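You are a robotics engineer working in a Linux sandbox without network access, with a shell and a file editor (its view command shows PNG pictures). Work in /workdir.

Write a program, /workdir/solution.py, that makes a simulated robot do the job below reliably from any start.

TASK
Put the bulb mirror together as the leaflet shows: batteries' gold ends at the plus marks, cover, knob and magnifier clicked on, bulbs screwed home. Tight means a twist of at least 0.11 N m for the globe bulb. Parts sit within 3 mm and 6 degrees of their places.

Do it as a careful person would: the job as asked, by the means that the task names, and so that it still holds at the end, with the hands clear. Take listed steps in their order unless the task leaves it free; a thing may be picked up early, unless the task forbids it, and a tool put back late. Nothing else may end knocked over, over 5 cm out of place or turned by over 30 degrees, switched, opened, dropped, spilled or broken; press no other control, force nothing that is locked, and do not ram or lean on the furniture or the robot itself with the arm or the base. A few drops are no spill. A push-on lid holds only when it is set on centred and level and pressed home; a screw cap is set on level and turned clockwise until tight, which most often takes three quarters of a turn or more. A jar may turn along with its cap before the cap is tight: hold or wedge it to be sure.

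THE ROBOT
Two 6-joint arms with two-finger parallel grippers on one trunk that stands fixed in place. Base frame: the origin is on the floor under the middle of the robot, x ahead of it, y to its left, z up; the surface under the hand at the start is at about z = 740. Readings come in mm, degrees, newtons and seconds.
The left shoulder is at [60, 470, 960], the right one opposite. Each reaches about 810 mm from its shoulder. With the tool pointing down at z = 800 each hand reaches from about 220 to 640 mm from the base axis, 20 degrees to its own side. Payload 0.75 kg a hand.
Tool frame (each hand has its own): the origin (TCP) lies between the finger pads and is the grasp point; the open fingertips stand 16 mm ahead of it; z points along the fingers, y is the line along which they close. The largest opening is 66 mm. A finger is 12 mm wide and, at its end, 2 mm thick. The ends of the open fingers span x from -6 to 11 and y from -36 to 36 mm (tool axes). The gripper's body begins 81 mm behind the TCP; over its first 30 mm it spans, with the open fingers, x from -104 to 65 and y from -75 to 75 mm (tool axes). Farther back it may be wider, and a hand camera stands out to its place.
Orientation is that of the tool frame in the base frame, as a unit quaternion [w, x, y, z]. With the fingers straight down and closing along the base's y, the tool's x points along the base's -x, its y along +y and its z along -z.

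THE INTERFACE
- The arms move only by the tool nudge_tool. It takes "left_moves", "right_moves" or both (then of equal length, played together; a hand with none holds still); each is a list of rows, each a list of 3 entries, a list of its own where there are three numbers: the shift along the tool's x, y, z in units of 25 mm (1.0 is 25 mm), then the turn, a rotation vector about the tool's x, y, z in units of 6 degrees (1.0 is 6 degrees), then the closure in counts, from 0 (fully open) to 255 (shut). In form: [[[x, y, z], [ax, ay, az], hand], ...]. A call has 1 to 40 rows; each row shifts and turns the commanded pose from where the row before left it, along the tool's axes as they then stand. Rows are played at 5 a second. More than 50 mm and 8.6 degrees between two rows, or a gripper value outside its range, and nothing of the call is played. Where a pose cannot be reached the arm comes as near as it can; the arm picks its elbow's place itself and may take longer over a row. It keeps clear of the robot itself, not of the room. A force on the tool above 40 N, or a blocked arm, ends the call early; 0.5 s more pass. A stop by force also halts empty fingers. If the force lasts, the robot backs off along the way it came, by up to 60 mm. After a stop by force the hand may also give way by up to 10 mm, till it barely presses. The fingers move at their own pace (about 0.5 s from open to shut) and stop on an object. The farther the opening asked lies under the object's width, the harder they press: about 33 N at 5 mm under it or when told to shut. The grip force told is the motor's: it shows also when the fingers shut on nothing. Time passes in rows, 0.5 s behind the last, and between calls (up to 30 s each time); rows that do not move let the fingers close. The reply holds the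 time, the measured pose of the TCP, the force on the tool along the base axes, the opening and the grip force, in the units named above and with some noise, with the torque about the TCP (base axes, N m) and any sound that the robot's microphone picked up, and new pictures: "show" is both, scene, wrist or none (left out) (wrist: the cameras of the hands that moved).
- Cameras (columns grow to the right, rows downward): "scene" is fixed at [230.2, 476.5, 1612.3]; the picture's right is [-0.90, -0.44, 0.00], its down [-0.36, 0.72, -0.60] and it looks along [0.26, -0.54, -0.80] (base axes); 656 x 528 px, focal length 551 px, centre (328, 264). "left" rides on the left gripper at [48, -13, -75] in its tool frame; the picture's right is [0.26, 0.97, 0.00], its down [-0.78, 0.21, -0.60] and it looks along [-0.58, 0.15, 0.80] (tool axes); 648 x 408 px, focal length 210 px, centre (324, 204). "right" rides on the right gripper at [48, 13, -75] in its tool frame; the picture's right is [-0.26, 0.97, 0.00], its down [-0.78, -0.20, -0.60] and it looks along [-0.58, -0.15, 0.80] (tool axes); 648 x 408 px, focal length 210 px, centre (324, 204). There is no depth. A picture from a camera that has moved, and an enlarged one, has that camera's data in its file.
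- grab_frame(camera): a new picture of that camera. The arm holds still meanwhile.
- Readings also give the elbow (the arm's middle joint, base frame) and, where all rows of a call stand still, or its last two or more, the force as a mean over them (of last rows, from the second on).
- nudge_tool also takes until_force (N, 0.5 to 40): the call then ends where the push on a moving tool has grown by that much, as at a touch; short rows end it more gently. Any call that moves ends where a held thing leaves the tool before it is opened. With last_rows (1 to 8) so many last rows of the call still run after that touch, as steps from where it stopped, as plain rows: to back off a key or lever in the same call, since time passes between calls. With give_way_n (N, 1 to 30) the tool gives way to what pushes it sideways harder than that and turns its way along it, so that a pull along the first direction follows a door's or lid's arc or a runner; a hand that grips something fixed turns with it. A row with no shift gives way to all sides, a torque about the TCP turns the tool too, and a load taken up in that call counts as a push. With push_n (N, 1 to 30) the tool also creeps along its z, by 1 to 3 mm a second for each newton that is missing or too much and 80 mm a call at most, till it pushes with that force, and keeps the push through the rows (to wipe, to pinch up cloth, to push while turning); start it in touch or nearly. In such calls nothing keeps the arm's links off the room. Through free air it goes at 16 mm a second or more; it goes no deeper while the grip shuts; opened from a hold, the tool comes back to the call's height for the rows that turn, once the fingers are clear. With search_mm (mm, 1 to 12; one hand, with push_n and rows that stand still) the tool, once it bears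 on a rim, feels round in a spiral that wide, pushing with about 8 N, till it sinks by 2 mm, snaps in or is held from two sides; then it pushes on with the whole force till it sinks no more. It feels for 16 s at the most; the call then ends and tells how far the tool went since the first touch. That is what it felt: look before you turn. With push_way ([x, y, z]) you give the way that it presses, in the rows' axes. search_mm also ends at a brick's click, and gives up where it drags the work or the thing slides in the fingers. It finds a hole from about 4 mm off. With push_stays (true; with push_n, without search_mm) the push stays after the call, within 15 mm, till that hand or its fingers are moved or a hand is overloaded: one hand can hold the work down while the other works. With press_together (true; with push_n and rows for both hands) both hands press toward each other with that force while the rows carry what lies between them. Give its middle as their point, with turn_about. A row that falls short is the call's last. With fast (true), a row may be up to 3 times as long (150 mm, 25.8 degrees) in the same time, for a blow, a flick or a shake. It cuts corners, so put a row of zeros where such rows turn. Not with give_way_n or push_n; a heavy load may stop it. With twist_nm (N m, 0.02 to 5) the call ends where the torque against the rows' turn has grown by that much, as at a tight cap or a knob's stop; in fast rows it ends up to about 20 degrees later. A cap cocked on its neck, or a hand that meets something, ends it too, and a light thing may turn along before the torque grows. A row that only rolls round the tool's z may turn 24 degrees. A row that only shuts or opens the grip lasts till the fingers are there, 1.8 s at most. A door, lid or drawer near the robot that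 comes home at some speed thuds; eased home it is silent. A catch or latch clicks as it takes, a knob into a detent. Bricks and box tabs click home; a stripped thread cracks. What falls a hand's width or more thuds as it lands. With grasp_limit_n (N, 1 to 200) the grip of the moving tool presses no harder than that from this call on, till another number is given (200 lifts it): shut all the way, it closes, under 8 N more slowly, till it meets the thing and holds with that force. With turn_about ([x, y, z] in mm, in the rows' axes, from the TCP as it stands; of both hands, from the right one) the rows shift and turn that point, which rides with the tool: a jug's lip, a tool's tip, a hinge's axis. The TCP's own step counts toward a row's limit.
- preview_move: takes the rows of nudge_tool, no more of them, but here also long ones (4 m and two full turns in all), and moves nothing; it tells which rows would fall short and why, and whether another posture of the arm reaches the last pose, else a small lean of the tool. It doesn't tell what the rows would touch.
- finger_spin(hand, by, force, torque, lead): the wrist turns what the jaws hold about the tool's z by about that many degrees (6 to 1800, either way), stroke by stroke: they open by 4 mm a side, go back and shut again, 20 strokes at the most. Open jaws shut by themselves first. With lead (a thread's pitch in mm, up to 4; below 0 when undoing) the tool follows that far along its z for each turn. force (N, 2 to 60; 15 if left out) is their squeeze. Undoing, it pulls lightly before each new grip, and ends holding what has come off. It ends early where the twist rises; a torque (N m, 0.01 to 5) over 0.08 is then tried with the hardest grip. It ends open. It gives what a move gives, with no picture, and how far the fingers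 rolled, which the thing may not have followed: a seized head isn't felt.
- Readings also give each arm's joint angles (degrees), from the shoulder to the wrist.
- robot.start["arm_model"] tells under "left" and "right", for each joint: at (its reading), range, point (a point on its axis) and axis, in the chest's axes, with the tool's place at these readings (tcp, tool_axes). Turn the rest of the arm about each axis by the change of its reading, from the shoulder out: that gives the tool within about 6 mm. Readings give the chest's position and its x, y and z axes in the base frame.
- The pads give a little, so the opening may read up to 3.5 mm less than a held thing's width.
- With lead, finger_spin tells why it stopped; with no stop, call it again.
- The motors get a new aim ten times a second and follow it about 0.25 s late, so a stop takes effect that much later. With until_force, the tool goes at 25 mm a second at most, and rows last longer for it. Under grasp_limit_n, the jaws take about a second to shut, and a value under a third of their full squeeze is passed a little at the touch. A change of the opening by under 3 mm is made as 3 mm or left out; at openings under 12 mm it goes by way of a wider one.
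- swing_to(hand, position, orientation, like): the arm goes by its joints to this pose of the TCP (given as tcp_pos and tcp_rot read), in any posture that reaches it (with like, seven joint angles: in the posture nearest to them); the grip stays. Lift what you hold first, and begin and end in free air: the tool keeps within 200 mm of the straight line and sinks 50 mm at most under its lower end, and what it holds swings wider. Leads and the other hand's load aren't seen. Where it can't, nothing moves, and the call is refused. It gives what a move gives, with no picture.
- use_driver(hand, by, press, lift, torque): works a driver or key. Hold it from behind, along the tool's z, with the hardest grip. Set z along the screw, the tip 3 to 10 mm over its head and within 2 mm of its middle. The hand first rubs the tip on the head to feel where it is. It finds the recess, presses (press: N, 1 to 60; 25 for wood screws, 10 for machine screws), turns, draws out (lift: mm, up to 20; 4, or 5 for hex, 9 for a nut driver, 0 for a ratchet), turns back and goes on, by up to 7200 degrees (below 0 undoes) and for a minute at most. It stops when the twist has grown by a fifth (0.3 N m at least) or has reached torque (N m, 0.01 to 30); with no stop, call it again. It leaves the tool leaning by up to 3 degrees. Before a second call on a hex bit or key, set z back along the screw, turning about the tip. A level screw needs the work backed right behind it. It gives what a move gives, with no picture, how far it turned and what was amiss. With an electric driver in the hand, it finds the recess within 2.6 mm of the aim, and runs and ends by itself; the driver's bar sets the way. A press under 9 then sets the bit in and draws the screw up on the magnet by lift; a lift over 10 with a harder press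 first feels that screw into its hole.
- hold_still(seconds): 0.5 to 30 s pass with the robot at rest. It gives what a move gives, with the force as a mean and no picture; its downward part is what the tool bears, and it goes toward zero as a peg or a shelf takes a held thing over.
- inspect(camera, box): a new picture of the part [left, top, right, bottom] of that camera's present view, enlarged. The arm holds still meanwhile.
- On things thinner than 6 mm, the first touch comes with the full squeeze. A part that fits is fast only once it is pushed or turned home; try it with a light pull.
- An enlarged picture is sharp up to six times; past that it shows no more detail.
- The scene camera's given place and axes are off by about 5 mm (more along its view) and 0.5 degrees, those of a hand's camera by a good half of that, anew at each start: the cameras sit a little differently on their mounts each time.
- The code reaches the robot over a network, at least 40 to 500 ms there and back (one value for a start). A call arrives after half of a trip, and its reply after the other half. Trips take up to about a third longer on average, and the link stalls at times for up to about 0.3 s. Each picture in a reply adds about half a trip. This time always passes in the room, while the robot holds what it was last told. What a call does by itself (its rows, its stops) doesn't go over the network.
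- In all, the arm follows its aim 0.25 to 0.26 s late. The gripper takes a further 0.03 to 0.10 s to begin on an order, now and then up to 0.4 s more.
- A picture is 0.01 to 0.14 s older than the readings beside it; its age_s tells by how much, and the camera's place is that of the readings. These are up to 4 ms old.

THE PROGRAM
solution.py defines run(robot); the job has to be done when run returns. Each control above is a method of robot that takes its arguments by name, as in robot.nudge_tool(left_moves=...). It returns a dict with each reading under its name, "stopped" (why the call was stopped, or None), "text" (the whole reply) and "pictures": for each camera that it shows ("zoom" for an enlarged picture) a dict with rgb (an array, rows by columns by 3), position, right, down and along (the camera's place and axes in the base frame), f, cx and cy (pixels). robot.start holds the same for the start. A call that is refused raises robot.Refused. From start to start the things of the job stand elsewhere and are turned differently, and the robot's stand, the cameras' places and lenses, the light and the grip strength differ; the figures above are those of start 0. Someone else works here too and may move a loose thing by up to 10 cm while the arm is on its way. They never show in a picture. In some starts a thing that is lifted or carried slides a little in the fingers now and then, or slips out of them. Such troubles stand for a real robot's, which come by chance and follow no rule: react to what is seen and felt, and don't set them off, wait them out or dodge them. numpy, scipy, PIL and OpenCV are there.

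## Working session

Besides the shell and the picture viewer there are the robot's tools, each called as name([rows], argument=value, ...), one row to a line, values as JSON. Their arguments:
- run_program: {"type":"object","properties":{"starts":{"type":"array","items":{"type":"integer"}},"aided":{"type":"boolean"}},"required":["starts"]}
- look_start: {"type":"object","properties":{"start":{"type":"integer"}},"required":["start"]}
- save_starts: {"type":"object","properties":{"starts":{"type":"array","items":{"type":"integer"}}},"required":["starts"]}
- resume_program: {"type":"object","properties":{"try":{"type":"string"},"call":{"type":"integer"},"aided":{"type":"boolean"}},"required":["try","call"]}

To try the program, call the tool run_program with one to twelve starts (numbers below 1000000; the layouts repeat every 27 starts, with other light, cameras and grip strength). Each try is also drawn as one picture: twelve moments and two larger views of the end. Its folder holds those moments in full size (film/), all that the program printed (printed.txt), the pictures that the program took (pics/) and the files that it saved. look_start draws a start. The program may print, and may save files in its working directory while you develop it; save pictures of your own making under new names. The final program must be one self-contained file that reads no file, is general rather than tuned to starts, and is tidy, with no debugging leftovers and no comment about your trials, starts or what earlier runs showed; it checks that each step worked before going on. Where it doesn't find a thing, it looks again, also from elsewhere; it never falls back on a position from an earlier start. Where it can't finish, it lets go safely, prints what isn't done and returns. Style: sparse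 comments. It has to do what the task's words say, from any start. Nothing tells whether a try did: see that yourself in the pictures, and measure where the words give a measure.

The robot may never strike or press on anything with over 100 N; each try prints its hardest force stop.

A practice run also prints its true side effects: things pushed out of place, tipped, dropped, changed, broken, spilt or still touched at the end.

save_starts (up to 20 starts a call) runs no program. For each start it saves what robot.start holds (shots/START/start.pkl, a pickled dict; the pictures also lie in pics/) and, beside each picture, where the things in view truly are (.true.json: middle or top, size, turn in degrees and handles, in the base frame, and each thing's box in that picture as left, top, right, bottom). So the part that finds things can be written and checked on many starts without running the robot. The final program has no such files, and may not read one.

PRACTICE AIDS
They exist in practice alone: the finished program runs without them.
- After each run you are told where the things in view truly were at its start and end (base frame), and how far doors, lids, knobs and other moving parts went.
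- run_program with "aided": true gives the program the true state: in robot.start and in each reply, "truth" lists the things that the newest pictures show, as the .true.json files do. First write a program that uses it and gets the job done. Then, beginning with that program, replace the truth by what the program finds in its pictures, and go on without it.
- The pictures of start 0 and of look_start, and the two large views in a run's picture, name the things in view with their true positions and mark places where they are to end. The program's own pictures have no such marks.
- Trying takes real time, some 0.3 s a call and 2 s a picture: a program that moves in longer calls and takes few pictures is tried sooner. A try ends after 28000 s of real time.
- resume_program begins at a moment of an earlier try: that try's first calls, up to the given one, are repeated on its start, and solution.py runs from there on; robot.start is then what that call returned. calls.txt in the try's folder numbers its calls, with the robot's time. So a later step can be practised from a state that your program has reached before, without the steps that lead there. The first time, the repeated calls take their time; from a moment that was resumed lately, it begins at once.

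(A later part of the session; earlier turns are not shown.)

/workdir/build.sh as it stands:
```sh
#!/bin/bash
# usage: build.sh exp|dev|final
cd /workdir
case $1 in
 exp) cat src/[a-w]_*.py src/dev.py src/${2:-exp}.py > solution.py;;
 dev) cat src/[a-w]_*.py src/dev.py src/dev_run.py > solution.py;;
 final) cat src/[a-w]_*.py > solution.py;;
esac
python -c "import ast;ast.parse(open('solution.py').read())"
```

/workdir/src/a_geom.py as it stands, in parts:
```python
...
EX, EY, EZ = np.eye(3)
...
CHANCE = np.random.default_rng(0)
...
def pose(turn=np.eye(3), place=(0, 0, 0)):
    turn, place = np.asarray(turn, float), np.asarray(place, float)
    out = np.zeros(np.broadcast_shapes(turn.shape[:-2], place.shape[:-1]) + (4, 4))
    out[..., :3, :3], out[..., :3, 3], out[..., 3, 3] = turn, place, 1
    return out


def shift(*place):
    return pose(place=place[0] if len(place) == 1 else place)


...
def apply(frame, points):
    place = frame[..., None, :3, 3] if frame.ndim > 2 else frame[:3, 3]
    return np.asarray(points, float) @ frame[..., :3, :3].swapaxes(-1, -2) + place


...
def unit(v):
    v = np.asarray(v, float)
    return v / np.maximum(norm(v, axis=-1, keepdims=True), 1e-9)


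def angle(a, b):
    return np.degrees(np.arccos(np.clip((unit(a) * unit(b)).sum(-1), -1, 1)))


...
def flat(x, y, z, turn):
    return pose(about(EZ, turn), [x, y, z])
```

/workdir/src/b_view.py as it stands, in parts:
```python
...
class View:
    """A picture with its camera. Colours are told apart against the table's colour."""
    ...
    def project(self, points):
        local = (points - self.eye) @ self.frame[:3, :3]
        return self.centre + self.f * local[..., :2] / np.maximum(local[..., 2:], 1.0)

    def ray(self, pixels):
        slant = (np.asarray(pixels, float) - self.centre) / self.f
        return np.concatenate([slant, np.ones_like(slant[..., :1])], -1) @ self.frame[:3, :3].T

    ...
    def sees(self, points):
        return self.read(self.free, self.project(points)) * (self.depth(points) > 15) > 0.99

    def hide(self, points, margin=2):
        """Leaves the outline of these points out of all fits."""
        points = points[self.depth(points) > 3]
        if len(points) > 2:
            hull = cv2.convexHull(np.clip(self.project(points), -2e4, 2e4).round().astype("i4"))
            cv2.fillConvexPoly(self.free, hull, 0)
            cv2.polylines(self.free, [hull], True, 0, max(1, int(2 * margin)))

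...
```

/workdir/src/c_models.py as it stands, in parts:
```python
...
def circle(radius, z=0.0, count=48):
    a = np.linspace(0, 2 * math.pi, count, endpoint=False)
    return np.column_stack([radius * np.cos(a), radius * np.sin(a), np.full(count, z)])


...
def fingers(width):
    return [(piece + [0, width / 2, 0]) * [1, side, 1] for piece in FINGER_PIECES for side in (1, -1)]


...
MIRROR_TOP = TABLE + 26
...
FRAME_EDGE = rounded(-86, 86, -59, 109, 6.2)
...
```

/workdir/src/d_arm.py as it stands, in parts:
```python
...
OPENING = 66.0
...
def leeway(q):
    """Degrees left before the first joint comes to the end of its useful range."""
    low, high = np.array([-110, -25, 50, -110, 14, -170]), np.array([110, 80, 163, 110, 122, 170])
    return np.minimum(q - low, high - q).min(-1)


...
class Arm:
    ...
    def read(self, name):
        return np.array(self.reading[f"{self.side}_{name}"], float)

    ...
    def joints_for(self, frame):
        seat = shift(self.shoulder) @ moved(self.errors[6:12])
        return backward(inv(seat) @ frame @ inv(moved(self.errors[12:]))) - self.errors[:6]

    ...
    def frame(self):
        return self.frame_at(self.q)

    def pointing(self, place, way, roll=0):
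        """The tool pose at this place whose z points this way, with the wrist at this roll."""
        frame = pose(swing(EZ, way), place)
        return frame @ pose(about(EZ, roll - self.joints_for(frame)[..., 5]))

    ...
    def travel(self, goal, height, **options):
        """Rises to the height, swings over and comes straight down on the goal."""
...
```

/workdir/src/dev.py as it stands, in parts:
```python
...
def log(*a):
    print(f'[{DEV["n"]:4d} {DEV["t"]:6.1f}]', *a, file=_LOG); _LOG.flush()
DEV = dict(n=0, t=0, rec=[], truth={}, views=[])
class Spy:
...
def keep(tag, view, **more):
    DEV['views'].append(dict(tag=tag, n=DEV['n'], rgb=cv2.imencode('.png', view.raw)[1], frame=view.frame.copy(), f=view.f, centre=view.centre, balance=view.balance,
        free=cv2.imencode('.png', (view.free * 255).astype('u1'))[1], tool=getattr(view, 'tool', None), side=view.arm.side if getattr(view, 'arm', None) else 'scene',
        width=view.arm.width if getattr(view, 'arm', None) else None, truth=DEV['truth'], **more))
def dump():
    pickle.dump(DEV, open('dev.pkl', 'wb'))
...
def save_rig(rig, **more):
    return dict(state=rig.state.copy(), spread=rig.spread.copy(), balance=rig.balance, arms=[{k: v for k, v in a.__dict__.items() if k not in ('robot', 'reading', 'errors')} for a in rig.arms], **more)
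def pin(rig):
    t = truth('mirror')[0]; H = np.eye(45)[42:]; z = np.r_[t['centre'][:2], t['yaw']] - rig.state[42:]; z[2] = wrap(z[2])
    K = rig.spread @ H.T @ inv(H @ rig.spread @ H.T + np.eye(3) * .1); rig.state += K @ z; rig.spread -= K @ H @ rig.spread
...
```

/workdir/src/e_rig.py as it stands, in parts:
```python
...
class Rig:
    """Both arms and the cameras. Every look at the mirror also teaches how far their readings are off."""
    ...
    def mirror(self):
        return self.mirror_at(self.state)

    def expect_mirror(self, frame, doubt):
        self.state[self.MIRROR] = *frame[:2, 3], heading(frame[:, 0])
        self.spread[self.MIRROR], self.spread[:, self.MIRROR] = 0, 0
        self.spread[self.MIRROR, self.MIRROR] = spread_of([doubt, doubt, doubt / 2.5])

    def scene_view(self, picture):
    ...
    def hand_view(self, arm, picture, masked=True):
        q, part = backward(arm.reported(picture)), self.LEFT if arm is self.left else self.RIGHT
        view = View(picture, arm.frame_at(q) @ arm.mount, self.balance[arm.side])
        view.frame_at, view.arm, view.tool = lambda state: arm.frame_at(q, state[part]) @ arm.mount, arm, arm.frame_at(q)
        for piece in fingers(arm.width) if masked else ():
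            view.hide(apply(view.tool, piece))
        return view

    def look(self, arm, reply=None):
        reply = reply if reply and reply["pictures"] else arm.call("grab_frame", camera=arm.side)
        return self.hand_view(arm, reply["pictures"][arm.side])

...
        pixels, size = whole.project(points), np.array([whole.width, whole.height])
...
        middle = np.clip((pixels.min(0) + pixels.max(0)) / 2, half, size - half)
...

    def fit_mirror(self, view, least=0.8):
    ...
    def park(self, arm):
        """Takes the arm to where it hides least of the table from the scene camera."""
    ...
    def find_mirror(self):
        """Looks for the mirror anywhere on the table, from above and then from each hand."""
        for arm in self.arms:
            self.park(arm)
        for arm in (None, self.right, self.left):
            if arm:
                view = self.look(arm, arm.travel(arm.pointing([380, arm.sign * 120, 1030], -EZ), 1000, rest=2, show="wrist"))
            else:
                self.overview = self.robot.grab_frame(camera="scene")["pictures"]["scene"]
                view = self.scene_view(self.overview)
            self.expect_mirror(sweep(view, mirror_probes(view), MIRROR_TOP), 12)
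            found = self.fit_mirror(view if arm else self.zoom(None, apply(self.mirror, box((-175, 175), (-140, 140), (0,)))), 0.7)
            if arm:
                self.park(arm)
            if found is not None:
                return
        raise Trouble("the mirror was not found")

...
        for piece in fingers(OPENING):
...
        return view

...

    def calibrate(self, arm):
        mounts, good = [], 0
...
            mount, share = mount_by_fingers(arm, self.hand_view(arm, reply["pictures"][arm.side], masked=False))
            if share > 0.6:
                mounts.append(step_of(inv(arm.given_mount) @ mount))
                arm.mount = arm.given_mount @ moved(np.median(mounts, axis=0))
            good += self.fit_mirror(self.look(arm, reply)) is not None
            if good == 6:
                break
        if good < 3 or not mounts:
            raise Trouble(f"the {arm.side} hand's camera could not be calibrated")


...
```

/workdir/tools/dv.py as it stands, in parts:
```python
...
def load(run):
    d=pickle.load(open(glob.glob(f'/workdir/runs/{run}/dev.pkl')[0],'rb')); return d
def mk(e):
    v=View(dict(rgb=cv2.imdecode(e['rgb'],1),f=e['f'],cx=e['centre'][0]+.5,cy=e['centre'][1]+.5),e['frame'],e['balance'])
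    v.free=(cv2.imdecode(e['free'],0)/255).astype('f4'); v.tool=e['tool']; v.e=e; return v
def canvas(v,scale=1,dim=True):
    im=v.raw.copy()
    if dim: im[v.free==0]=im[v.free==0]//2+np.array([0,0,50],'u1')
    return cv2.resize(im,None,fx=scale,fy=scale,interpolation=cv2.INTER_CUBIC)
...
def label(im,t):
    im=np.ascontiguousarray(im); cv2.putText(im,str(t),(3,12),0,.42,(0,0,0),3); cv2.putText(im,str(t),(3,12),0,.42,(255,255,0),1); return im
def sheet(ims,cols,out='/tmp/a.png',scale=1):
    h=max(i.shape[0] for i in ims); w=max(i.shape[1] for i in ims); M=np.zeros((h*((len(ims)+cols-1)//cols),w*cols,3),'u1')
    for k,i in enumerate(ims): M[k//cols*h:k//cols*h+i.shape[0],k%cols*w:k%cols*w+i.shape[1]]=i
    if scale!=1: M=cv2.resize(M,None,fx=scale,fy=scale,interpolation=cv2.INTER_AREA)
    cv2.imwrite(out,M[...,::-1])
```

View /tmp/a.png

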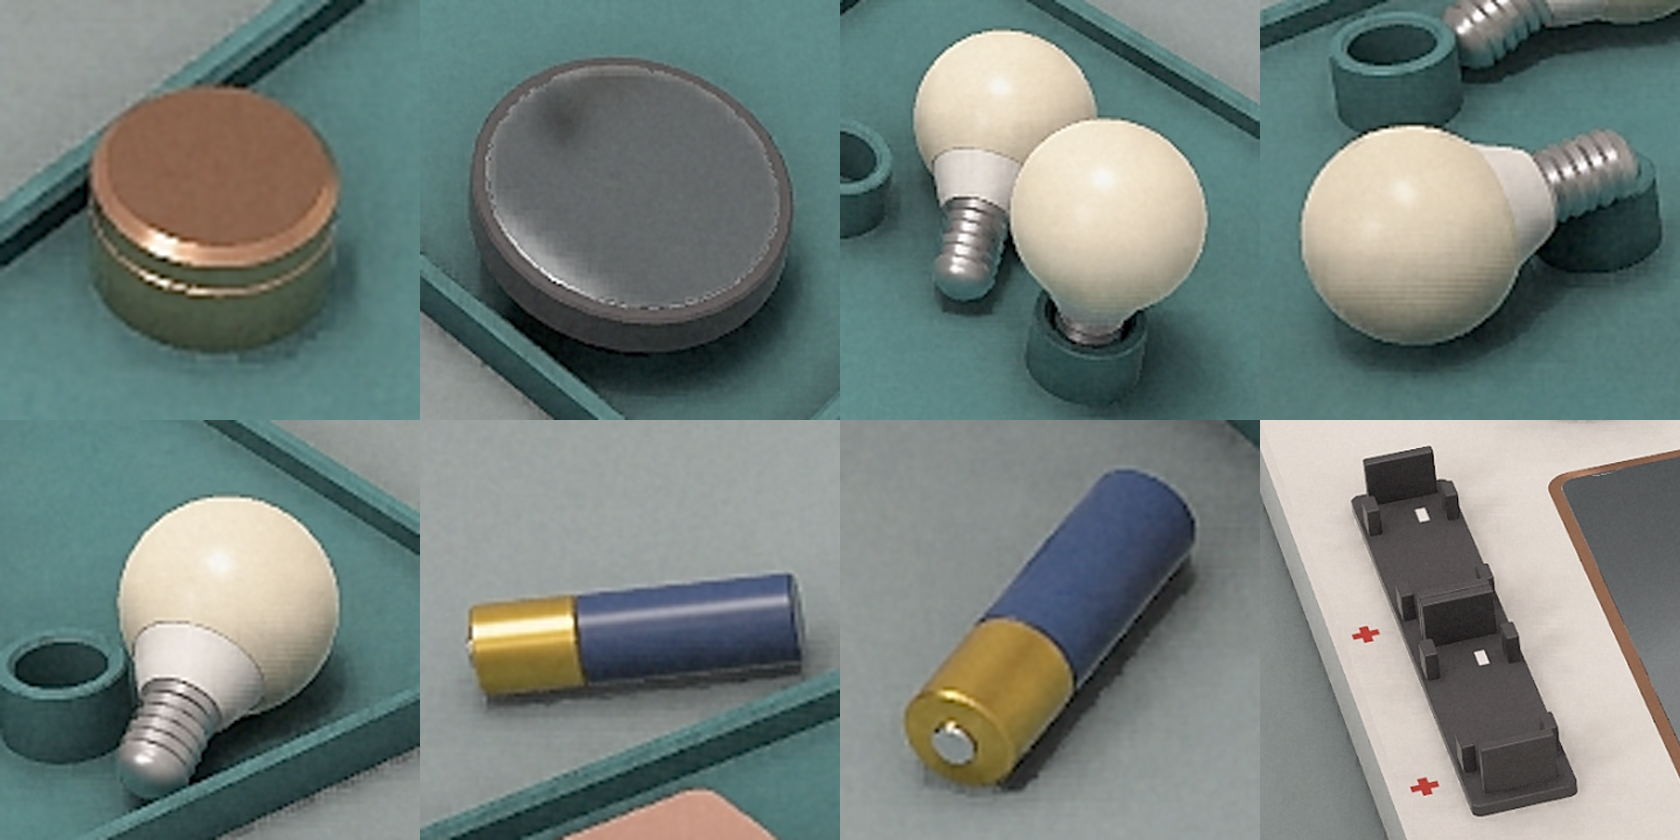

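```bash
cd /workdir && python - <<'E'
import re
s=open('src/e_rig.py').read()
a=s.index('    def viewpoint('); b=s.index('    def calibrate(')
s=s[:a]+'''    def blank_view(self, arm):
        """What the hand's camera sees past its fingers, in the tool's frame."""
        view = View(self.robot.start["pictures"][arm.side], arm.mount)
        for piece in fingers(OPENING):
            view.hide(piece, 6)
        return view

    def viewpoints(self, arm, marks, distance, roll=0, rolls=120):
        """Poses from which the hand's camera sees these points from about this far, with the fault of each."""
        count, middle, view = 800, marks.mean(0), self.blank_view(arm)
        outward = np.outer(CHANCE.uniform(0, 1.1, count) ** 2, unit((middle - arm.shoulder) * [1, 1, 0]))
        ways = unit(CHANCE.normal(0, 0.2, (count, 3)) * [1, 1, 0] + outward - EZ)
        turns = arm.pointing(middle, ways, roll + CHANCE.uniform(-rolls, rolls, count))[:, :3, :3]
        spots = view.eye + distance * unit(view.ray(CHANCE.uniform([240, 50], [410, 180], (count, 2))))
        frames = pose(turns, middle) @ shift(-spots)
        joints = arm.joints_for(frames)
        fault = 3 * (1 - view.sees(apply(inv(frames), marks)).mean(1)) + angle(ways, -EZ) / 100
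        fault += angle((frames @ arm.mount)[:, :3, 3] - middle, EZ) / 60 + abs(joints - arm.q).max(1) / 600
        return frames, fault + 9 * (leeway(joints) < 3)

'''+s[b:]
s=s.replace('''        for roll, height in [(0, 190), (60, 110), (130, 110), (0, 90), (-60, 110), (-130, 110), (-30, 140), (30, 140), (0, 170)]:
            reply = arm.travel(self.viewpoint(arm, roll, height), MIRROR_TOP + 90, rest=2, show="wrist")
''','''        for roll, distance in [(0, 290), (60, 220), (130, 220), (0, 195), (-60, 220), (-130, 220), (-30, 250), (30, 250), (0, 270)]:
            frames, fault = self.viewpoints(arm, apply(self.mirror, FRAME_EDGE[0][::4]), distance, roll, 20)
            places = frames[:, :3, 3] - self.mirror[:3, 3]
            fault += 9 * ((places[:, 0] > 10) | (places[:, 2] < 80))
            reply = arm.travel(frames[fault.argmin()], MIRROR_TOP + 90, rest=2, show="wrist")
''')
s=s.replace('''    def zoom(self, points):
        """An enlarged scene picture that holds these points."""
        whole = self.scene_view(self.overview)
        pixels, size = whole.project(points), np.array([whole.width, whole.height])
        half = size / 2 * np.clip((np.ptp(pixels, axis=0) / size).max(), 1 / 6, 1)
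        middle = np.clip((pixels.min(0) + pixels.max(0)) / 2, half, size - half)
        box = [int(v) for v in np.r_[middle - half, middle + half].round()]
        return self.scene_view(self.robot.inspect(camera="scene", box=box)["pictures"]["zoom"])
''','''    def zoom(self, arm, points, most=6):
        """An enlarged picture that holds these points, from a hand's camera or, with no arm, the scene's."""
        name = arm.side if arm else "scene"
        whole = View(self.robot.start["pictures"][name], arm.frame @ arm.mount if arm else None)
        pixels, size = whole.project(points), np.array([whole.width, whole.height])
        half = size / 2 * np.clip((np.ptp(pixels, axis=0) / size).max(), 1 / most, 1)
        middle = np.clip((pixels.min(0) + pixels.max(0)) / 2, half, size - half)
        window = [int(v) for v in np.r_[middle - half, middle + half].round()]
        picture = self.robot.inspect(camera=name, box=window)["pictures"]["zoom"]
        return self.hand_view(arm, picture) if arm else self.scene_view(picture)
''').replace("self.zoom(apply(self.mirror","self.zoom(None, apply(self.mirror")
open('src/e_rig.py','w').write(s)
E
cat > src/exp.py <<'E'
def run(robot):
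    robot = Spy(robot); ALL = {}
    def learn():
        for t in DEV['truth']: ALL[(t['name'], tuple(t['centre']))] = t
    try:
        learn(); rig = Rig(robot); rig.find_mirror(); learn(); keep('scene', rig.scene_view(rig.overview))
        for arm in rig.arms:
            rig.calibrate(arm); pin(rig)
            for x, y in ((420, 250), (640, 250)) if arm is rig.left else ((420, -430), (640, -430)):
                frames, fault = rig.viewpoints(arm, box(x + np.linspace(-110, 110, 4), y + np.linspace(-220, 220, 6), [745]), 330, 0, 60)
                fault += 9 * (frames[:, 0, 3] > 520)
                keep('survey', rig.look(arm, arm.travel(frames[fault.argmin()], 930, rest=2, show='wrist'))); learn()
            for t in list(ALL.values()):
                c = np.array(t['centre'])
                if 'tray' in t['name'] or 'mirror' in t['name'] or (c[1] > -100) != (arm is rig.left): continue
                frames, fault = rig.viewpoints(arm, c + circle(35, 0, 8), 175 if c[0] < 640 else 230)
                fault += 9 * ((frames[:, 2, 3] < (830 if c[0] < 640 else 880)) | (frames[:, 0, 3] > 640))
                if fault.min() > 8: continue
                keep('hover ' + t['name'], rig.look(arm, arm.travel(frames[fault.argmin()], 890, rest=2, show='wrist')), part=t)
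                if 'bulb' in t['name']: keep('zoom ' + t['name'], rig.zoom(arm, c + box(*[(-45, 45)] * 2, (0,)), 3), part=t)
            rig.park(arm)
        DEV['all'] = list(ALL.values()); DEV['rig'] = save_rig(rig)
    except Exception:
        log(traceback.format_exc()); print(traceback.format_exc())
    dump()
E
./build.sh exp && python - <<'E'
exec(open('/workdir/tools/dv.py').read())
class R:
    def __init__(s,k): s.start=pickle.load(open(f'/workdir/shots/{k}/start.pkl','rb'))
for k,M in ((0,flat(525,-100,766,-90)),(1,flat(618,-144,766,10))):
    rig=Rig(R(k)); rig.expect_mirror(M,5)
    for arm in rig.arms:
        for roll, distance in [(0, 290), (60, 220), (130, 220), (0, 195), (-60, 220), (-130, 220)]:
            frames, fault = rig.viewpoints(arm, apply(M, FRAME_EDGE[0][::4]), distance, roll, 20)
            places = frames[:, :3, 3] - M[:3, 3]; fault += 9 * ((places[:, 0] > 10) | (places[:, 2] < 80))
            i=fault.argmin(); print(arm.side[0],round(fault[i],2),places[i].round(),arm.joints_for(frames[i]).round())
E
```

```text
l 1.14 [-85.  60. 164.] [-55.  52. 133.   7.  51.  -3.]
l 1.4 [-40.  66.  99.] [-50.  71. 158.   2.  67.  66.]
l 1.5 [ -9.  41. 126.] [-48.  66. 149.  -5.  46. 148.]
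l 1.73 [-21.  41.  90.] [-47.  73. 159. -14.  57.  -2.]
l 1.53 [ -9.   8. 131.] [-49.  68. 151. -13.  37. -82.]
l 1.21 [  3.  60. 123.] [ -48.   63.  141.    1.   40. -128.]
r 0.59 [-23. -37. 199.] [ 36.  44. 129.   3.  73.  20.]
r 1.04 [-10. -10. 129.] [ 35.  62. 149.  11.  85.  80.]
r 0.91 [ -2. -13. 134.] [ 33.  57. 139.  14.  74. 119.]
r 1.09 [ -4. -39.  99.] [ 36.  60. 142.  -2.  80.  19.]
r 1.02 [ -1. -12. 132.] [ 39.  66. 158.  -5.  91. -59.]
r 0.95 [ -0.  -2. 135.] [  45.   63.  151.  -20.   83. -150.]
l 1.21 [-119.   87.  162.] [-51.  66. 159.   4.  61.   6.]
l 1.53 [-101.   79.   90.] [-48.  69. 147.  -9.  40.  47.]
l 1.58 [-96.  71.  98.] [-53.  67. 142.  22.  32. 132.]
l 1.98 [-91.  41.  80.] [-50.  74. 151.  -6.  27.  -0.]
l 1.54 [-55.  98. 100.] [-40.  69. 143. -44.  31. -67.]
l 1.31 [-10. 127. 103.] [ -38.   74.  156.  -21.   38. -112.]
r 0.72 [-77.  29. 195.] [ 37.  60. 158.  -2.  88. -11.]
r 1.11 [-39.  23. 128.] [ 29.  60. 143.  17.  66.  45.]
r 0.78 [  7. -13. 132.] [ 26.  61. 146.  10.  61. 117.]
r 1.21 [-50.  36.  99.] [ 35.  63. 146.   2.  67.  15.]
r 1.19 [-63.  -7. 117.] [ 34.  60. 144.  -5.  76. -68.]
r 1.18 [-65.   4. 123.] [  44.   61.  141.  -31.   75. -118.]
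```

run_program(starts=[1,2,3,4,7,8,11,13,16,19,22,25], aided=true)

```text
start 1: the program ran to its end; ended at 170 s after 45 calls; force stops 0; side effects: none; picture: runs/016_start1/film.png
truly, at the start (base frame, mm): bulb mirror middle [523.0, -117.0, 762.0], turned -88.0 degrees; battery middle [341.0, 103.0, 747.0], turned 105.0 degrees; battery middle [488.0, 329.0, 747.0], turned -24.0 degrees; battery cover middle [441.0, 201.0, 756.0], turned -88.0 degrees; dimmer knob middle [463.0, -359.0, 753.0], turned -36.0 degrees; round magnifier middle [436.0, -557.0, 750.0], turned -30.0 degrees; globe bulb middle [754.0, 319.0, 755.0], turned -142.0 degrees; globe bulb middle [608.0, 217.0, 765.0], turned 13.0 degrees; globe bulb middle [577.0, 60.0, 755.0], turned -92.0 degrees; globe bulb middle [508.0, -345.0, 760.0], turned -154.0 degrees; globe bulb middle [477.0, -421.0, 760.0], turned -144.0 degrees; globe bulb middle [647.0, -609.0, 755.0], turned 68.0 degrees; battery tray middle [536.0, 204.0, 749.0], turned -88.0 degrees; bulb tray middle [501.0, -413.0, 749.0], turned -90.0 degrees
truly, at the end (base frame, mm): bulb mirror middle [523.0, -117.0, 762.0], turned -88.0 degrees; battery middle [341.0, 103.0, 747.0], turned 105.0 degrees; battery middle [488.0, 329.0, 747.0], turned -24.0 degrees; battery cover middle [441.0, 201.0, 756.0], turned -88.0 degrees; dimmer knob middle [463.0, -359.0, 753.0], turned -36.0 degrees; round magnifier middle [436.0, -557.0, 750.0], turned -30.0 degrees; globe bulb middle [754.0, 319.0, 755.0], turned -142.0 degrees; globe bulb middle [608.0, 217.0, 765.0], turned 13.0 degrees; globe bulb middle [577.0, 60.0, 755.0], turned -92.0 degrees; globe bulb middle [508.0, -345.0, 760.0], turned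 -154.0 degrees; globe bulb middle [477.0, -421.0, 760.0], turned -144.0 degrees; globe bulb middle [647.0, -609.0, 755.0], turned 68.0 degrees; bulb tray middle [501.0, -413.0, 749.0], turned -90.0 degrees

start 2: the program ran to its end; ended at 135 s after 48 calls; force stops 0; side effects: none; picture: runs/016_start2/film.png
truly, at the start (base frame, mm): bulb mirror middle [525.0, -100.0, 762.0], turned -90.0 degrees; battery middle [454.0, 293.0, 752.0], turned -149.0 degrees; battery middle [354.0, 176.0, 747.0], turned -40.0 degrees; battery cover middle [434.0, 189.0, 756.0], turned -86.0 degrees; dimmer knob middle [417.0, -286.0, 748.0], turned 78.0 degrees; round magnifier middle [422.0, -472.0, 755.0], turned 9.0 degrees; globe bulb middle [651.0, 305.0, 761.0], turned 41.0 degrees; globe bulb middle [556.0, 265.0, 760.0], turned -75.0 degrees; globe bulb middle [540.0, 90.0, 755.0], turned -74.0 degrees; globe bulb middle [473.0, -357.0, 760.0], turned -98.0 degrees; globe bulb middle [586.0, -420.0, 760.0], turned -82.0 degrees; globe bulb middle [555.0, -488.0, 775.0], turned -90.0 degrees; bulb tray middle [510.0, -423.0, 749.0], turned -90.0 degrees; battery tray middle [531.0, 223.0, 749.0], turned -90.0 degrees
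truly, at the end (base frame, mm): bulb mirror middle [525.0, -100.0, 762.0], turned -90.0 degrees; battery middle [454.0, 293.0, 752.0], turned -149.0 degrees; battery middle [354.0, 176.0, 747.0], turned -40.0 degrees; battery cover middle [434.0, 189.0, 756.0], turned -86.0 degrees; dimmer knob middle [417.0, -286.0, 748.0], turned 78.0 degrees; round magnifier middle [422.0, -472.0, 755.0], turned 9.0 degrees; globe bulb middle [651.0, 305.0, 761.0], turned 41.0 degrees; globe bulb middle [556.0, 265.0, 760.0], turned -75.0 degrees; globe bulb middle [540.0, 90.0, 755.0], turned -74.0 degrees; globe bulb middle [473.0, -357.0, 760.0], turned -98.0 degrees; globe bulb middle [586.0, -420.0, 760.0], turned -82.0 degrees; globe bulb middle [555.0, -488.0, 775.0], turned -90.0 degrees; bulb tray middle [510.0, -423.0, 749.0], turned -90.0 degrees

start 3: the program ran to its end; ended at 159 s after 48 calls; force stops 0; side effects: none; picture: runs/016_start3/film.png
truly, at the start (base frame, mm): bulb mirror middle [510.0, -118.0, 762.0], turned -174.0 degrees; battery middle [452.0, 70.0, 747.0], turned 125.0 degrees; battery middle [486.0, 267.0, 752.0], turned 115.0 degrees; battery cover middle [417.0, 236.0, 756.0], turned -95.0 degrees; dimmer knob middle [375.0, -297.0, 748.0], turned 50.0 degrees; round magnifier middle [422.0, -438.0, 755.0], turned 170.0 degrees; globe bulb middle [556.0, 314.0, 761.0], turned -56.0 degrees; globe bulb middle [529.0, 228.0, 760.0], turned -135.0 degrees; globe bulb middle [484.0, 150.0, 762.0], turned -102.0 degrees; globe bulb middle [532.0, -304.0, 761.0], turned -13.0 degrees; globe bulb middle [538.0, -376.0, 760.0], turned 102.0 degrees; globe bulb middle [521.0, -558.0, 755.0], turned -31.0 degrees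; battery tray middle [512.0, 227.0, 749.0], turned -95.0 degrees; bulb tray middle [514.0, -396.0, 749.0], turned -93.0 degrees
truly, at the end (base frame, mm): bulb mirror middle [510.0, -118.0, 762.0], turned -174.0 degrees; battery middle [452.0, 70.0, 747.0], turned 125.0 degrees; battery middle [486.0, 267.0, 752.0], turned 115.0 degrees; battery cover middle [417.0, 236.0, 756.0], turned -95.0 degrees; dimmer knob middle [375.0, -297.0, 748.0], turned 50.0 degrees; round magnifier middle [422.0, -438.0, 755.0], turned 170.0 degrees; globe bulb middle [556.0, 314.0, 761.0], turned -56.0 degrees; globe bulb middle [529.0, 228.0, 760.0], turned -135.0 degrees; globe bulb middle [484.0, 150.0, 762.0], turned -102.0 degrees; globe bulb middle [532.0, -304.0, 761.0], turned -13.0 degrees; globe bulb middle [538.0, -376.0, 760.0], turned 102.0 degrees; globe bulb middle [521.0, -558.0, 755.0], turned -31.0 degrees; bulb tray middle [514.0, -396.0, 749.0], turned -93.0 degrees

start 4: the program ran to its end; ended at 152 s after 47 calls; force stops 0; side effects: none; picture: runs/016_start4/film.png
truly, at the start (base frame, mm): bulb mirror middle [538.0, -70.0, 762.0], turned 87.0 degrees; battery middle [342.0, 87.0, 747.0], turned -156.0 degrees; battery middle [493.0, 233.0, 752.0], turned 151.0 degrees; battery cover middle [427.0, 231.0, 756.0], turned -90.0 degrees; dimmer knob middle [486.0, -352.0, 753.0], turned -78.0 degrees; round magnifier middle [373.0, -529.0, 750.0], turned 53.0 degrees; globe bulb middle [547.0, 314.0, 760.0], turned -35.0 degrees; globe bulb middle [660.0, 292.0, 759.0], turned 37.0 degrees; globe bulb middle [539.0, 158.0, 760.0], turned 112.0 degrees; globe bulb middle [541.0, -349.0, 775.0], turned -78.0 degrees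; globe bulb middle [529.0, -427.0, 760.0], turned -12.0 degrees; globe bulb middle [587.0, -550.0, 755.0], turned -119.0 degrees; battery tray middle [522.0, 231.0, 749.0], turned -90.0 degrees; bulb tray middle [511.0, -423.0, 749.0], turned -78.0 degrees
truly, at the end (base frame, mm): bulb mirror middle [538.0, -70.0, 762.0], turned 87.0 degrees; battery middle [342.0, 87.0, 747.0], turned -156.0 degrees; battery middle [493.0, 233.0, 752.0], turned 151.0 degrees; battery cover middle [427.0, 231.0, 756.0], turned -90.0 degrees; dimmer knob middle [486.0, -352.0, 753.0], turned -78.0 degrees; round magnifier middle [373.0, -529.0, 750.0], turned 53.0 degrees; globe bulb middle [547.0, 314.0, 760.0], turned -35.0 degrees; globe bulb middle [660.0, 292.0, 759.0], turned 37.0 degrees; globe bulb middle [539.0, 158.0, 760.0], turned 112.0 degrees; globe bulb middle [541.0, -349.0, 775.0], turned -78.0 degrees; globe bulb middle [529.0, -427.0, 760.0], turned -12.0 degrees; globe bulb middle [587.0, -550.0, 755.0], turned -119.0 degrees; bulb tray middle [511.0, -423.0, 749.0], turned -78.0 degrees; battery tray middle [522.0, 231.0, 749.0], turned -90.0 degrees; blue pyjama top middle [693.0, 529.0, 776.0], its own corners (two of the hem, then the upper outer ends) [[614.0, 525.0, 745.0], [686.0, 533.0, 745.0], [742.0, 431.0, 745.0], [638.0, 606.0, 745.0]], the middle of its top edge [777.0, 506.0, 749.0], 20% lying open; wash tub middle [690.0, 520.0, 785.0], turned -90.0 degrees

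start 7: the program ran to its end; ended at 143 s after 46 calls; force stops 0; side effects: none; picture: runs/016_start7/film.png
truly, at the start (base frame, mm): bulb mirror middle [525.0, -100.0, 762.0], turned -112.0 degrees; battery middle [461.0, 357.0, 747.0], turned 150.0 degrees; battery middle [343.0, 162.0, 747.0], turned -145.0 degrees; battery cover middle [420.0, 215.0, 756.0], turned -90.0 degrees; dimmer knob middle [468.0, -328.0, 753.0], turned 30.0 degrees; round magnifier middle [416.0, -470.0, 755.0], turned -30.0 degrees; globe bulb middle [602.0, 282.0, 760.0], turned -180.0 degrees; globe bulb middle [533.0, 209.0, 765.0], turned -172.0 degrees; globe bulb middle [579.0, 134.0, 760.0], turned -107.0 degrees; globe bulb middle [576.0, -370.0, 760.0], turned -80.0 degrees; globe bulb middle [558.0, -410.0, 775.0], turned -88.0 degrees; globe bulb middle [628.0, -456.0, 761.0], turned 65.0 degrees; battery tray middle [515.0, 215.0, 749.0], turned -90.0 degrees
truly, at the end (base frame, mm): bulb mirror middle [525.0, -100.0, 762.0], turned -112.0 degrees; battery middle [461.0, 357.0, 747.0], turned 150.0 degrees; battery middle [343.0, 162.0, 747.0], turned -145.0 degrees; battery cover middle [420.0, 215.0, 756.0], turned -90.0 degrees; dimmer knob middle [468.0, -328.0, 753.0], turned 30.0 degrees; round magnifier middle [416.0, -470.0, 755.0], turned -30.0 degrees; globe bulb middle [602.0, 282.0, 760.0], turned -180.0 degrees; globe bulb middle [533.0, 209.0, 765.0], turned -172.0 degrees; globe bulb middle [579.0, 134.0, 760.0], turned -107.0 degrees; globe bulb middle [576.0, -370.0, 760.0], turned -80.0 degrees; globe bulb middle [558.0, -410.0, 775.0], turned -88.0 degrees; globe bulb middle [628.0, -456.0, 761.0], turned 65.0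 degrees

start 8: the program ran to its end; ended at 140 s after 46 calls; force stops 0; side effects: none; picture: runs/016_start8/film.png
truly, at the start (base frame, mm): bulb mirror middle [524.0, -127.0, 762.0], turned -5.0 degrees; battery middle [488.0, 352.0, 747.0], turned 86.0 degrees; battery middle [419.0, 285.0, 752.0], turned -77.0 degrees; battery cover middle [353.0, 137.0, 751.0], turned -104.0 degrees; dimmer knob middle [445.0, -362.0, 753.0], turned 141.0 degrees; round magnifier middle [355.0, -438.0, 750.0], turned 170.0 degrees; globe bulb middle [560.0, 280.0, 775.0], turned -90.0 degrees; globe bulb middle [522.0, 200.0, 760.0], turned 22.0 degrees; globe bulb middle [549.0, 99.0, 758.0], turned -157.0 degrees; globe bulb middle [595.0, -314.0, 760.0], turned 130.0 degrees; globe bulb middle [583.0, -394.0, 775.0], turned -84.0 degrees; globe bulb middle [482.0, -464.0, 760.0], turned 116.0 degrees; battery tray middle [515.0, 215.0, 749.0], turned -90.0 degrees
truly, at the end (base frame, mm): bulb mirror middle [524.0, -127.0, 762.0], turned -5.0 degrees; battery middle [488.0, 352.0, 747.0], turned 86.0 degrees; battery middle [419.0, 285.0, 752.0], turned -77.0 degrees; battery cover middle [353.0, 137.0, 751.0], turned -104.0 degrees; dimmer knob middle [445.0, -362.0, 753.0], turned 141.0 degrees; round magnifier middle [355.0, -438.0, 750.0], turned 170.0 degrees; globe bulb middle [560.0, 280.0, 775.0], turned -90.0 degrees; globe bulb middle [522.0, 200.0, 760.0], turned 22.0 degrees; globe bulb middle [549.0, 99.0, 758.0], turned -157.0 degrees; globe bulb middle [595.0, -314.0, 760.0], turned 130.0 degrees; globe bulb middle [583.0, -394.0, 775.0], turned -84.0 degrees; globe bulb middle [482.0, -464.0, 760.0], turned 116.0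 degrees; bulb tray middle [538.0, -399.0, 749.0], turned -84.0 degrees; battery tray middle [515.0, 215.0, 749.0], turned -90.0 degrees; blue pyjama top middle [693.0, 529.0, 776.0], its own corners (two of the hem, then the upper outer ends) [[614.0, 525.0, 745.0], [686.0, 533.0, 745.0], [742.0, 431.0, 745.0], [638.0, 606.0, 745.0]], the middle of its top edge [777.0, 506.0, 749.0], 20% lying open; wash tub middle [690.0, 520.0, 785.0], turned -90.0 degrees

start 11: the program ran to its end; ended at 140 s after 48 calls; force stops 0; side effects: none; picture: runs/016_start11/film.png
truly, at the start (base frame, mm): bulb mirror middle [552.0, -123.0, 762.0], turned 8.0 degrees; battery middle [405.0, 143.0, 747.0], turned 31.0 degrees; battery middle [446.0, 70.0, 747.0], turned -152.0 degrees; battery cover middle [470.0, 215.0, 756.0], turned -90.0 degrees; dimmer knob middle [459.0, -356.0, 753.0], turned -15.0 degrees; round magnifier middle [508.0, -547.0, 750.0], turned -173.0 degrees; globe bulb middle [645.0, 287.0, 760.0], turned 161.0 degrees; globe bulb middle [553.0, 237.0, 760.0], turned 105.0 degrees; globe bulb middle [582.0, 118.0, 762.0], turned -167.0 degrees; globe bulb middle [559.0, -345.0, 775.0], turned -80.0 degrees; globe bulb middle [606.0, -411.0, 760.0], turned 54.0 degrees; globe bulb middle [543.0, -476.0, 760.0], turned -62.0 degrees; battery tray middle [565.0, 215.0, 749.0], turned -90.0 degrees
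truly, at the end (base frame, mm): bulb mirror middle [552.0, -123.0, 762.0], turned 8.0 degrees; battery middle [405.0, 143.0, 747.0], turned 31.0 degrees; battery middle [446.0, 70.0, 747.0], turned -152.0 degrees; battery cover middle [470.0, 215.0, 756.0], turned -90.0 degrees; dimmer knob middle [459.0, -356.0, 753.0], turned -15.0 degrees; round magnifier middle [508.0, -547.0, 750.0], turned -173.0 degrees; globe bulb middle [645.0, 287.0, 760.0], turned 161.0 degrees; globe bulb middle [553.0, 237.0, 760.0], turned 105.0 degrees; globe bulb middle [582.0, 118.0, 762.0], turned -167.0 degrees; globe bulb middle [559.0, -345.0, 775.0], turned -80.0 degrees; globe bulb middle [606.0, -411.0, 760.0], turned 54.0 degrees; globe bulb middle [543.0, -476.0, 760.0], turned -62.0 degrees

start 13: the program ran to its end; ended at 152 s after 45 calls; force stops 0; side effects: none; picture: runs/016_start13/film.png
truly, at the start (base frame, mm): bulb mirror middle [618.0, -102.0, 762.0], turned -80.0 degrees; battery middle [556.0, 90.0, 747.0], turned 2.0 degrees; battery middle [531.0, 172.0, 752.0], turned -91.0 degrees; battery cover middle [482.0, 218.0, 756.0], turned -91.0 degrees; dimmer knob middle [505.0, -360.0, 753.0], turned -86.0 degrees; round magnifier middle [478.0, -456.0, 755.0], turned 177.0 degrees; globe bulb middle [540.0, 226.0, 760.0], turned -113.0 degrees; globe bulb middle [622.0, 217.0, 775.0], turned -91.0 degrees; globe bulb middle [621.0, 152.0, 775.0], turned -91.0 degrees; globe bulb middle [575.0, -333.0, 760.0], turned -82.0 degrees; globe bulb middle [614.0, -403.0, 775.0], turned -86.0 degrees; globe bulb middle [558.0, -568.0, 755.0], turned -82.0 degrees; bulb tray middle [569.0, -406.0, 749.0], turned -86.0 degrees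; battery tray middle [577.0, 217.0, 749.0], turned -91.0 degrees
truly, at the end (base frame, mm): bulb mirror middle [618.0, -102.0, 762.0], turned -80.0 degrees; battery middle [556.0, 90.0, 747.0], turned 2.0 degrees; battery middle [531.0, 172.0, 752.0], turned -91.0 degrees; battery cover middle [482.0, 218.0, 756.0], turned -91.0 degrees; dimmer knob middle [505.0, -360.0, 753.0], turned -86.0 degrees; round magnifier middle [478.0, -456.0, 755.0], turned 177.0 degrees; globe bulb middle [540.0, 226.0, 760.0], turned -113.0 degrees; globe bulb middle [622.0, 217.0, 775.0], turned -91.0 degrees; globe bulb middle [621.0, 152.0, 775.0], turned -91.0 degrees; globe bulb middle [575.0, -333.0, 760.0], turned -82.0 degrees; globe bulb middle [614.0, -403.0, 775.0], turned -86.0 degrees; globe bulb middle [558.0, -568.0, 755.0], turned -82.0 degrees; bulb tray middle [569.0, -406.0, 749.0], turned -86.0 degrees

start 16: the program ran to its end; ended at 152 s after 46 calls; force stops 0; side effects: none; picture: runs/016_start16/film.png
truly, at the start (base frame, mm): bulb mirror middle [501.0, -134.0, 762.0], turned 177.0 degrees; battery middle [407.0, 72.0, 747.0], turned 124.0 degrees; battery middle [498.0, 243.0, 752.0], turned 160.0 degrees; battery cover middle [430.0, 230.0, 756.0], turned -90.0 degrees; dimmer knob middle [433.0, -372.0, 753.0], turned 33.0 degrees; round magnifier middle [371.0, -542.0, 750.0], turned -80.0 degrees; globe bulb middle [719.0, 323.0, 755.0], turned -121.0 degrees; globe bulb middle [579.0, 207.0, 760.0], turned -2.0 degrees; globe bulb middle [554.0, 82.0, 755.0], turned 112.0 degrees; globe bulb middle [551.0, -330.0, 761.0], turned -51.0 degrees; globe bulb middle [569.0, -411.0, 775.0], turned -92.0 degrees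; globe bulb middle [562.0, -563.0, 755.0], turned -60.0 degrees; battery tray middle [525.0, 230.0, 749.0], turned -90.0 degrees; bulb tray middle [524.0, -409.0, 749.0], turned -92.0 degrees
truly, at the end (base frame, mm): bulb mirror middle [501.0, -134.0, 762.0], turned 177.0 degrees; battery middle [407.0, 72.0, 747.0], turned 124.0 degrees; battery middle [498.0, 243.0, 752.0], turned 160.0 degrees; battery cover middle [430.0, 230.0, 756.0], turned -90.0 degrees; dimmer knob middle [433.0, -372.0, 753.0], turned 33.0 degrees; round magnifier middle [371.0, -542.0, 750.0], turned -80.0 degrees; globe bulb middle [719.0, 323.0, 755.0], turned -121.0 degrees; globe bulb middle [579.0, 207.0, 760.0], turned -2.0 degrees; globe bulb middle [554.0, 82.0, 755.0], turned 112.0 degrees; globe bulb middle [551.0, -330.0, 761.0], turned -51.0 degrees; globe bulb middle [569.0, -411.0, 775.0], turned -92.0 degrees; globe bulb middle [562.0, -563.0, 755.0], turned -60.0 degrees; bulb tray middle [524.0, -409.0, 749.0], turned -92.0 degrees; battery tray middle [525.0, 230.0, 749.0], turned -90.0 degrees; blue pyjama top middle [693.0, 529.0, 776.0], its own corners (two of the hem, then the upper outer ends) [[614.0, 525.0, 745.0], [686.0, 533.0, 745.0], [742.0, 431.0, 745.0], [638.0, 606.0, 745.0]], the middle of its top edge [777.0, 506.0, 749.0], 20% lying open; wash tub middle [690.0, 520.0, 785.0], turned -90.0 degrees

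start 19: the program ran to its end; ended at 171 s after 51 calls; force stops 0; side effects: none; picture: runs/016_start19/film.png
truly, at the start (base frame, mm): bulb mirror middle [523.0, -97.0, 762.0], turned -95.0 degrees; battery middle [512.0, 210.0, 752.0], turned -167.0 degrees; battery middle [342.0, 163.0, 747.0], turned -11.0 degrees; battery cover middle [448.0, 226.0, 756.0], turned -97.0 degrees; dimmer knob middle [445.0, -381.0, 753.0], turned -92.0 degrees; round magnifier middle [426.0, -488.0, 755.0], turned -6.0 degrees; globe bulb middle [562.0, 294.0, 764.0], turned 144.0 degrees; globe bulb middle [587.0, 209.0, 775.0], turned -97.0 degrees; globe bulb middle [561.0, 124.0, 760.0], turned -62.0 degrees; globe bulb middle [546.0, -370.0, 760.0], turned -2.0 degrees; globe bulb middle [534.0, -483.0, 760.0], turned -108.0 degrees; globe bulb middle [633.0, -559.0, 762.0], turned -46.0 degrees; battery tray middle [542.0, 214.0, 749.0], turned -97.0 degrees
truly, at the end (base frame, mm): bulb mirror middle [523.0, -97.0, 762.0], turned -95.0 degrees; battery middle [512.0, 210.0, 752.0], turned -167.0 degrees; battery middle [342.0, 163.0, 747.0], turned -11.0 degrees; battery cover middle [448.0, 226.0, 756.0], turned -97.0 degrees; dimmer knob middle [445.0, -381.0, 753.0], turned -92.0 degrees; round magnifier middle [426.0, -488.0, 755.0], turned -6.0 degrees; globe bulb middle [562.0, 294.0, 764.0], turned 144.0 degrees; globe bulb middle [587.0, 209.0, 775.0], turned -97.0 degrees; globe bulb middle [561.0, 124.0, 760.0], turned -62.0 degrees; globe bulb middle [546.0, -370.0, 760.0], turned -2.0 degrees; globe bulb middle [534.0, -483.0, 760.0], turned -108.0 degrees; globe bulb middle [633.0, -559.0, 762.0], turned -46.0 degrees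; bulb tray middle [528.0, -452.0, 749.0], turned -100.0 degrees; battery tray middle [542.0, 214.0, 749.0], turned -97.0 degrees; blue pyjama top middle [693.0, 529.0, 776.0], its own corners (two of the hem, then the upper outer ends) [[614.0, 525.0, 745.0], [686.0, 533.0, 745.0], [742.0, 431.0, 745.0], [638.0, 606.0, 745.0]], the middle of its top edge [777.0, 506.0, 749.0], 20% lying open; wash tub middle [690.0, 520.0, 785.0], turned -90.0 degrees

start 22: the program ran to its end; ended at 148 s after 46 calls; force stops 0; side effects: none; picture: runs/016_start22/film.png
truly, at the start (base frame, mm): bulb mirror middle [477.0, -133.0, 762.0], turned -88.0 degrees; battery middle [413.0, 85.0, 747.0], turned -43.0 degrees; battery middle [343.0, 165.0, 747.0], turned 146.0 degrees; battery cover middle [443.0, 239.0, 756.0], turned 89.0 degrees; dimmer knob middle [371.0, -330.0, 748.0], turned 170.0 degrees; round magnifier middle [485.0, -483.0, 755.0], turned 8.0 degrees; globe bulb middle [639.0, 282.0, 760.0], turned -51.0 degrees; globe bulb middle [530.0, 231.0, 760.0], turned -17.0 degrees; globe bulb middle [574.0, 148.0, 762.0], turned 117.0 degrees; globe bulb middle [553.0, -386.0, 760.0], turned -65.0 degrees; globe bulb middle [560.0, -415.0, 775.0], turned -90.0 degrees; globe bulb middle [572.0, -499.0, 764.0], turned 65.0 degrees; battery tray middle [524.0, 236.0, 749.0], turned -91.0 degrees
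truly, at the end (base frame, mm): bulb mirror middle [477.0, -133.0, 762.0], turned -88.0 degrees; battery middle [413.0, 85.0, 747.0], turned -43.0 degrees; battery middle [343.0, 165.0, 747.0], turned 146.0 degrees; battery cover middle [443.0, 239.0, 756.0], turned 89.0 degrees; dimmer knob middle [371.0, -330.0, 748.0], turned 170.0 degrees; round magnifier middle [485.0, -483.0, 755.0], turned 8.0 degrees; globe bulb middle [639.0, 282.0, 760.0], turned -51.0 degrees; globe bulb middle [530.0, 231.0, 760.0], turned -17.0 degrees; globe bulb middle [574.0, 148.0, 762.0], turned 117.0 degrees; globe bulb middle [553.0, -386.0, 760.0], turned -65.0 degrees; globe bulb middle [560.0, -415.0, 775.0], turned -90.0 degrees; globe bulb middle [572.0, -499.0, 764.0], turned 65.0 degrees

start 25: the program ran to its end; ended at 175 s after 47 calls; force stops 0; side effects: none; picture: runs/016_start25/film.png
truly, at the start (base frame, mm): bulb mirror middle [525.0, -50.0, 762.0], turned -90.0 degrees; battery middle [496.0, 406.0, 747.0], turned -51.0 degrees; battery middle [360.0, 122.0, 747.0], turned 159.0 degrees; battery cover middle [432.0, 281.0, 756.0], turned -94.0 degrees; dimmer knob middle [481.0, -325.0, 753.0], turned 110.0 degrees; round magnifier middle [414.0, -402.0, 755.0], turned -155.0 degrees; globe bulb middle [655.0, 348.0, 762.0], turned -47.0 degrees; globe bulb middle [571.0, 270.0, 775.0], turned -94.0 degrees; globe bulb middle [566.0, 205.0, 775.0], turned -94.0 degrees; globe bulb middle [513.0, -222.0, 755.0], turned 95.0 degrees; globe bulb middle [560.0, -365.0, 775.0], turned -90.0 degrees; globe bulb middle [637.0, -448.0, 762.0], turned -37.0 degrees; battery tray middle [526.0, 274.0, 749.0], turned -94.0 degrees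; bulb tray middle [515.0, -365.0, 749.0], turned -90.0 degrees
truly, at the end (base frame, mm): bulb mirror middle [525.0, -50.0, 762.0], turned -90.0 degrees; battery middle [496.0, 406.0, 747.0], turned -51.0 degrees; battery middle [360.0, 122.0, 747.0], turned 159.0 degrees; battery cover middle [432.0, 281.0, 756.0], turned -94.0 degrees; dimmer knob middle [481.0, -325.0, 753.0], turned 110.0 degrees; round magnifier middle [414.0, -402.0, 755.0], turned -155.0 degrees; globe bulb middle [655.0, 348.0, 762.0], turned -47.0 degrees; globe bulb middle [571.0, 270.0, 775.0], turned -94.0 degrees; globe bulb middle [566.0, 205.0, 775.0], turned -94.0 degrees; globe bulb middle [513.0, -222.0, 755.0], turned 95.0 degrees; globe bulb middle [560.0, -365.0, 775.0], turned -90.0 degrees; globe bulb middle [637.0, -448.0, 762.0], turned -37.0 degrees; bulb tray middle [515.0, -365.0, 749.0], turned -90.0 degrees; battery tray middle [526.0, 274.0, 749.0], turned -94.0 degrees
```

```bash
cd /workdir && grep -l Traceback runs/016*/log.txt
cat > /tmp/v1.py <<'E'
exec(open('/workdir/tools/dv.py').read())
ims=[]
for k in (1,2,3,4,7,8,11,13,16,19,22,25):
    d=load(f'016_start{k}')
    print(k,[round(e['share'],2) for e in d['views'] if e['tag']=='mirror'],len(d['all']))
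    if k in (1,3,13): ims+=[label(canvas(mk(e),dim=False),k) for e in d['views'] if e['tag']=='survey']
    for t in d['all']:
        if k in(4,8) and t['name'] in('wash tub','mirror leaflet'): print(t)
sheet(ims,4,'/tmp/a.png',.72)
L=pickle.load(open('tools/layouts.pkl','rb'))
print([(k,t['centre'],t['size'],t['yaw'],t['tilt']) for k in L for t in L[k] if 'leaflet' in t['name']][:4])
E
python /tmp/v1.py
```

```text
1 [0.98, 0.94, 0.97, 0.82, 0.84, 0.84, 0.89, 0.88, 0.82, 0.79, 0.87, 0.84, 0.86, 0.83] 17
2 [0.92, 0.94, 0.98, 0.91, 0.88, 0.83, 0.87, 0.78, 0.81, 0.8, 0.86, 0.8, 0.89, 0.82, 0.84, 0.75] 17
3 [0.1, 0.99, 0.89, 0.82, 0.83, 0.89, 0.74, 0.84, 0.96, 0.86, 0.92, 0.9, 0.8, 0.89, 0.9] 17
4 [0.91, 0.94, 0.87, 0.92, 0.91, 0.88, 0.79, 0.93, 0.85, 0.82, 0.83, 0.89, 0.8, 0.86] 17
{'name': 'wash tub', 'centre': [690.0, 520.0, 785.0], 'size': [320.0, 250.0, 90.0], 'yaw': -90.0, 'tilt': 0, 'foot_top_z': [740.0, 830.0]}
{'name': 'mirror leaflet', 'centre': [813.0, -5.0, 873.0], 'size': [420.0, 193.0, 265.0], 'yaw': -94.0, 'tilt': 0, 'foot_top_z': [740.0, 1005.0]}
7 [0.85, 0.94, 0.91, 0.92, 0.82, 0.87, 0.86, 0.84, 0.73, 0.82, 0.81, 0.84, 0.93, 0.85] 17
8 [0.9, 0.93, 0.94, 0.86, 0.93, 0.81, 0.91, 0.86, 0.93, 0.84, 0.78, 0.81, 0.98, 0.87] 17
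{'name': 'wash tub', 'centre': [690.0, 520.0, 785.0], 'size': [320.0, 250.0, 90.0], 'yaw': -90.0, 'tilt': 0, 'foot_top_z': [740.0, 830.0]}
{'name': 'mirror leaflet', 'centre': [820.0, -10.0, 873.0], 'size': [420.0, 193.0, 265.0], 'yaw': -90.0, 'tilt': 0, 'foot_top_z': [740.0, 1005.0]}
11 [0.81, 0.92, 0.85, 0.89, 0.95, 0.79, 0.9, 0.93, 0.89, 0.86, 0.97, 0.83, 0.8, 0.83, 0.78, 0.97] 17
13 [0.92, 0.96, 0.91, 0.86, 0.86, 0.92, 0.93, 0.99, 0.87, 0.87, 0.94, 0.86, 0.93] 16
16 [0.89, 0.9, 0.82, 0.91, 0.87, 0.81, 0.9, 0.86, 0.86, 0.79, 0.89, 0.85, 0.91, 0.85] 16
19 [0.06, 0.98, 0.96, 0.86, 0.83, 0.85, 0.92, 0.85, 0.9, 0.77, 0.79, 0.87, 0.8, 0.88, 0.79, 0.78, 0.93] 17
22 [0.9, 0.95, 0.95, 0.91, 0.88, 0.87, 0.86, 0.86, 0.77, 0.86, 0.85, 0.82, 0.93, 0.81] 16
25 [0.06, 0.99, 0.95, 0.89, 0.92, 0.87, 0.8, 0.88, 0.95, 0.8, 0.86, 0.83, 0.84, 0.84] 16
[(6, [816.0, -77.0, 873.0], [420.0, 193.0, 265.0], -86.0, 0)]
```

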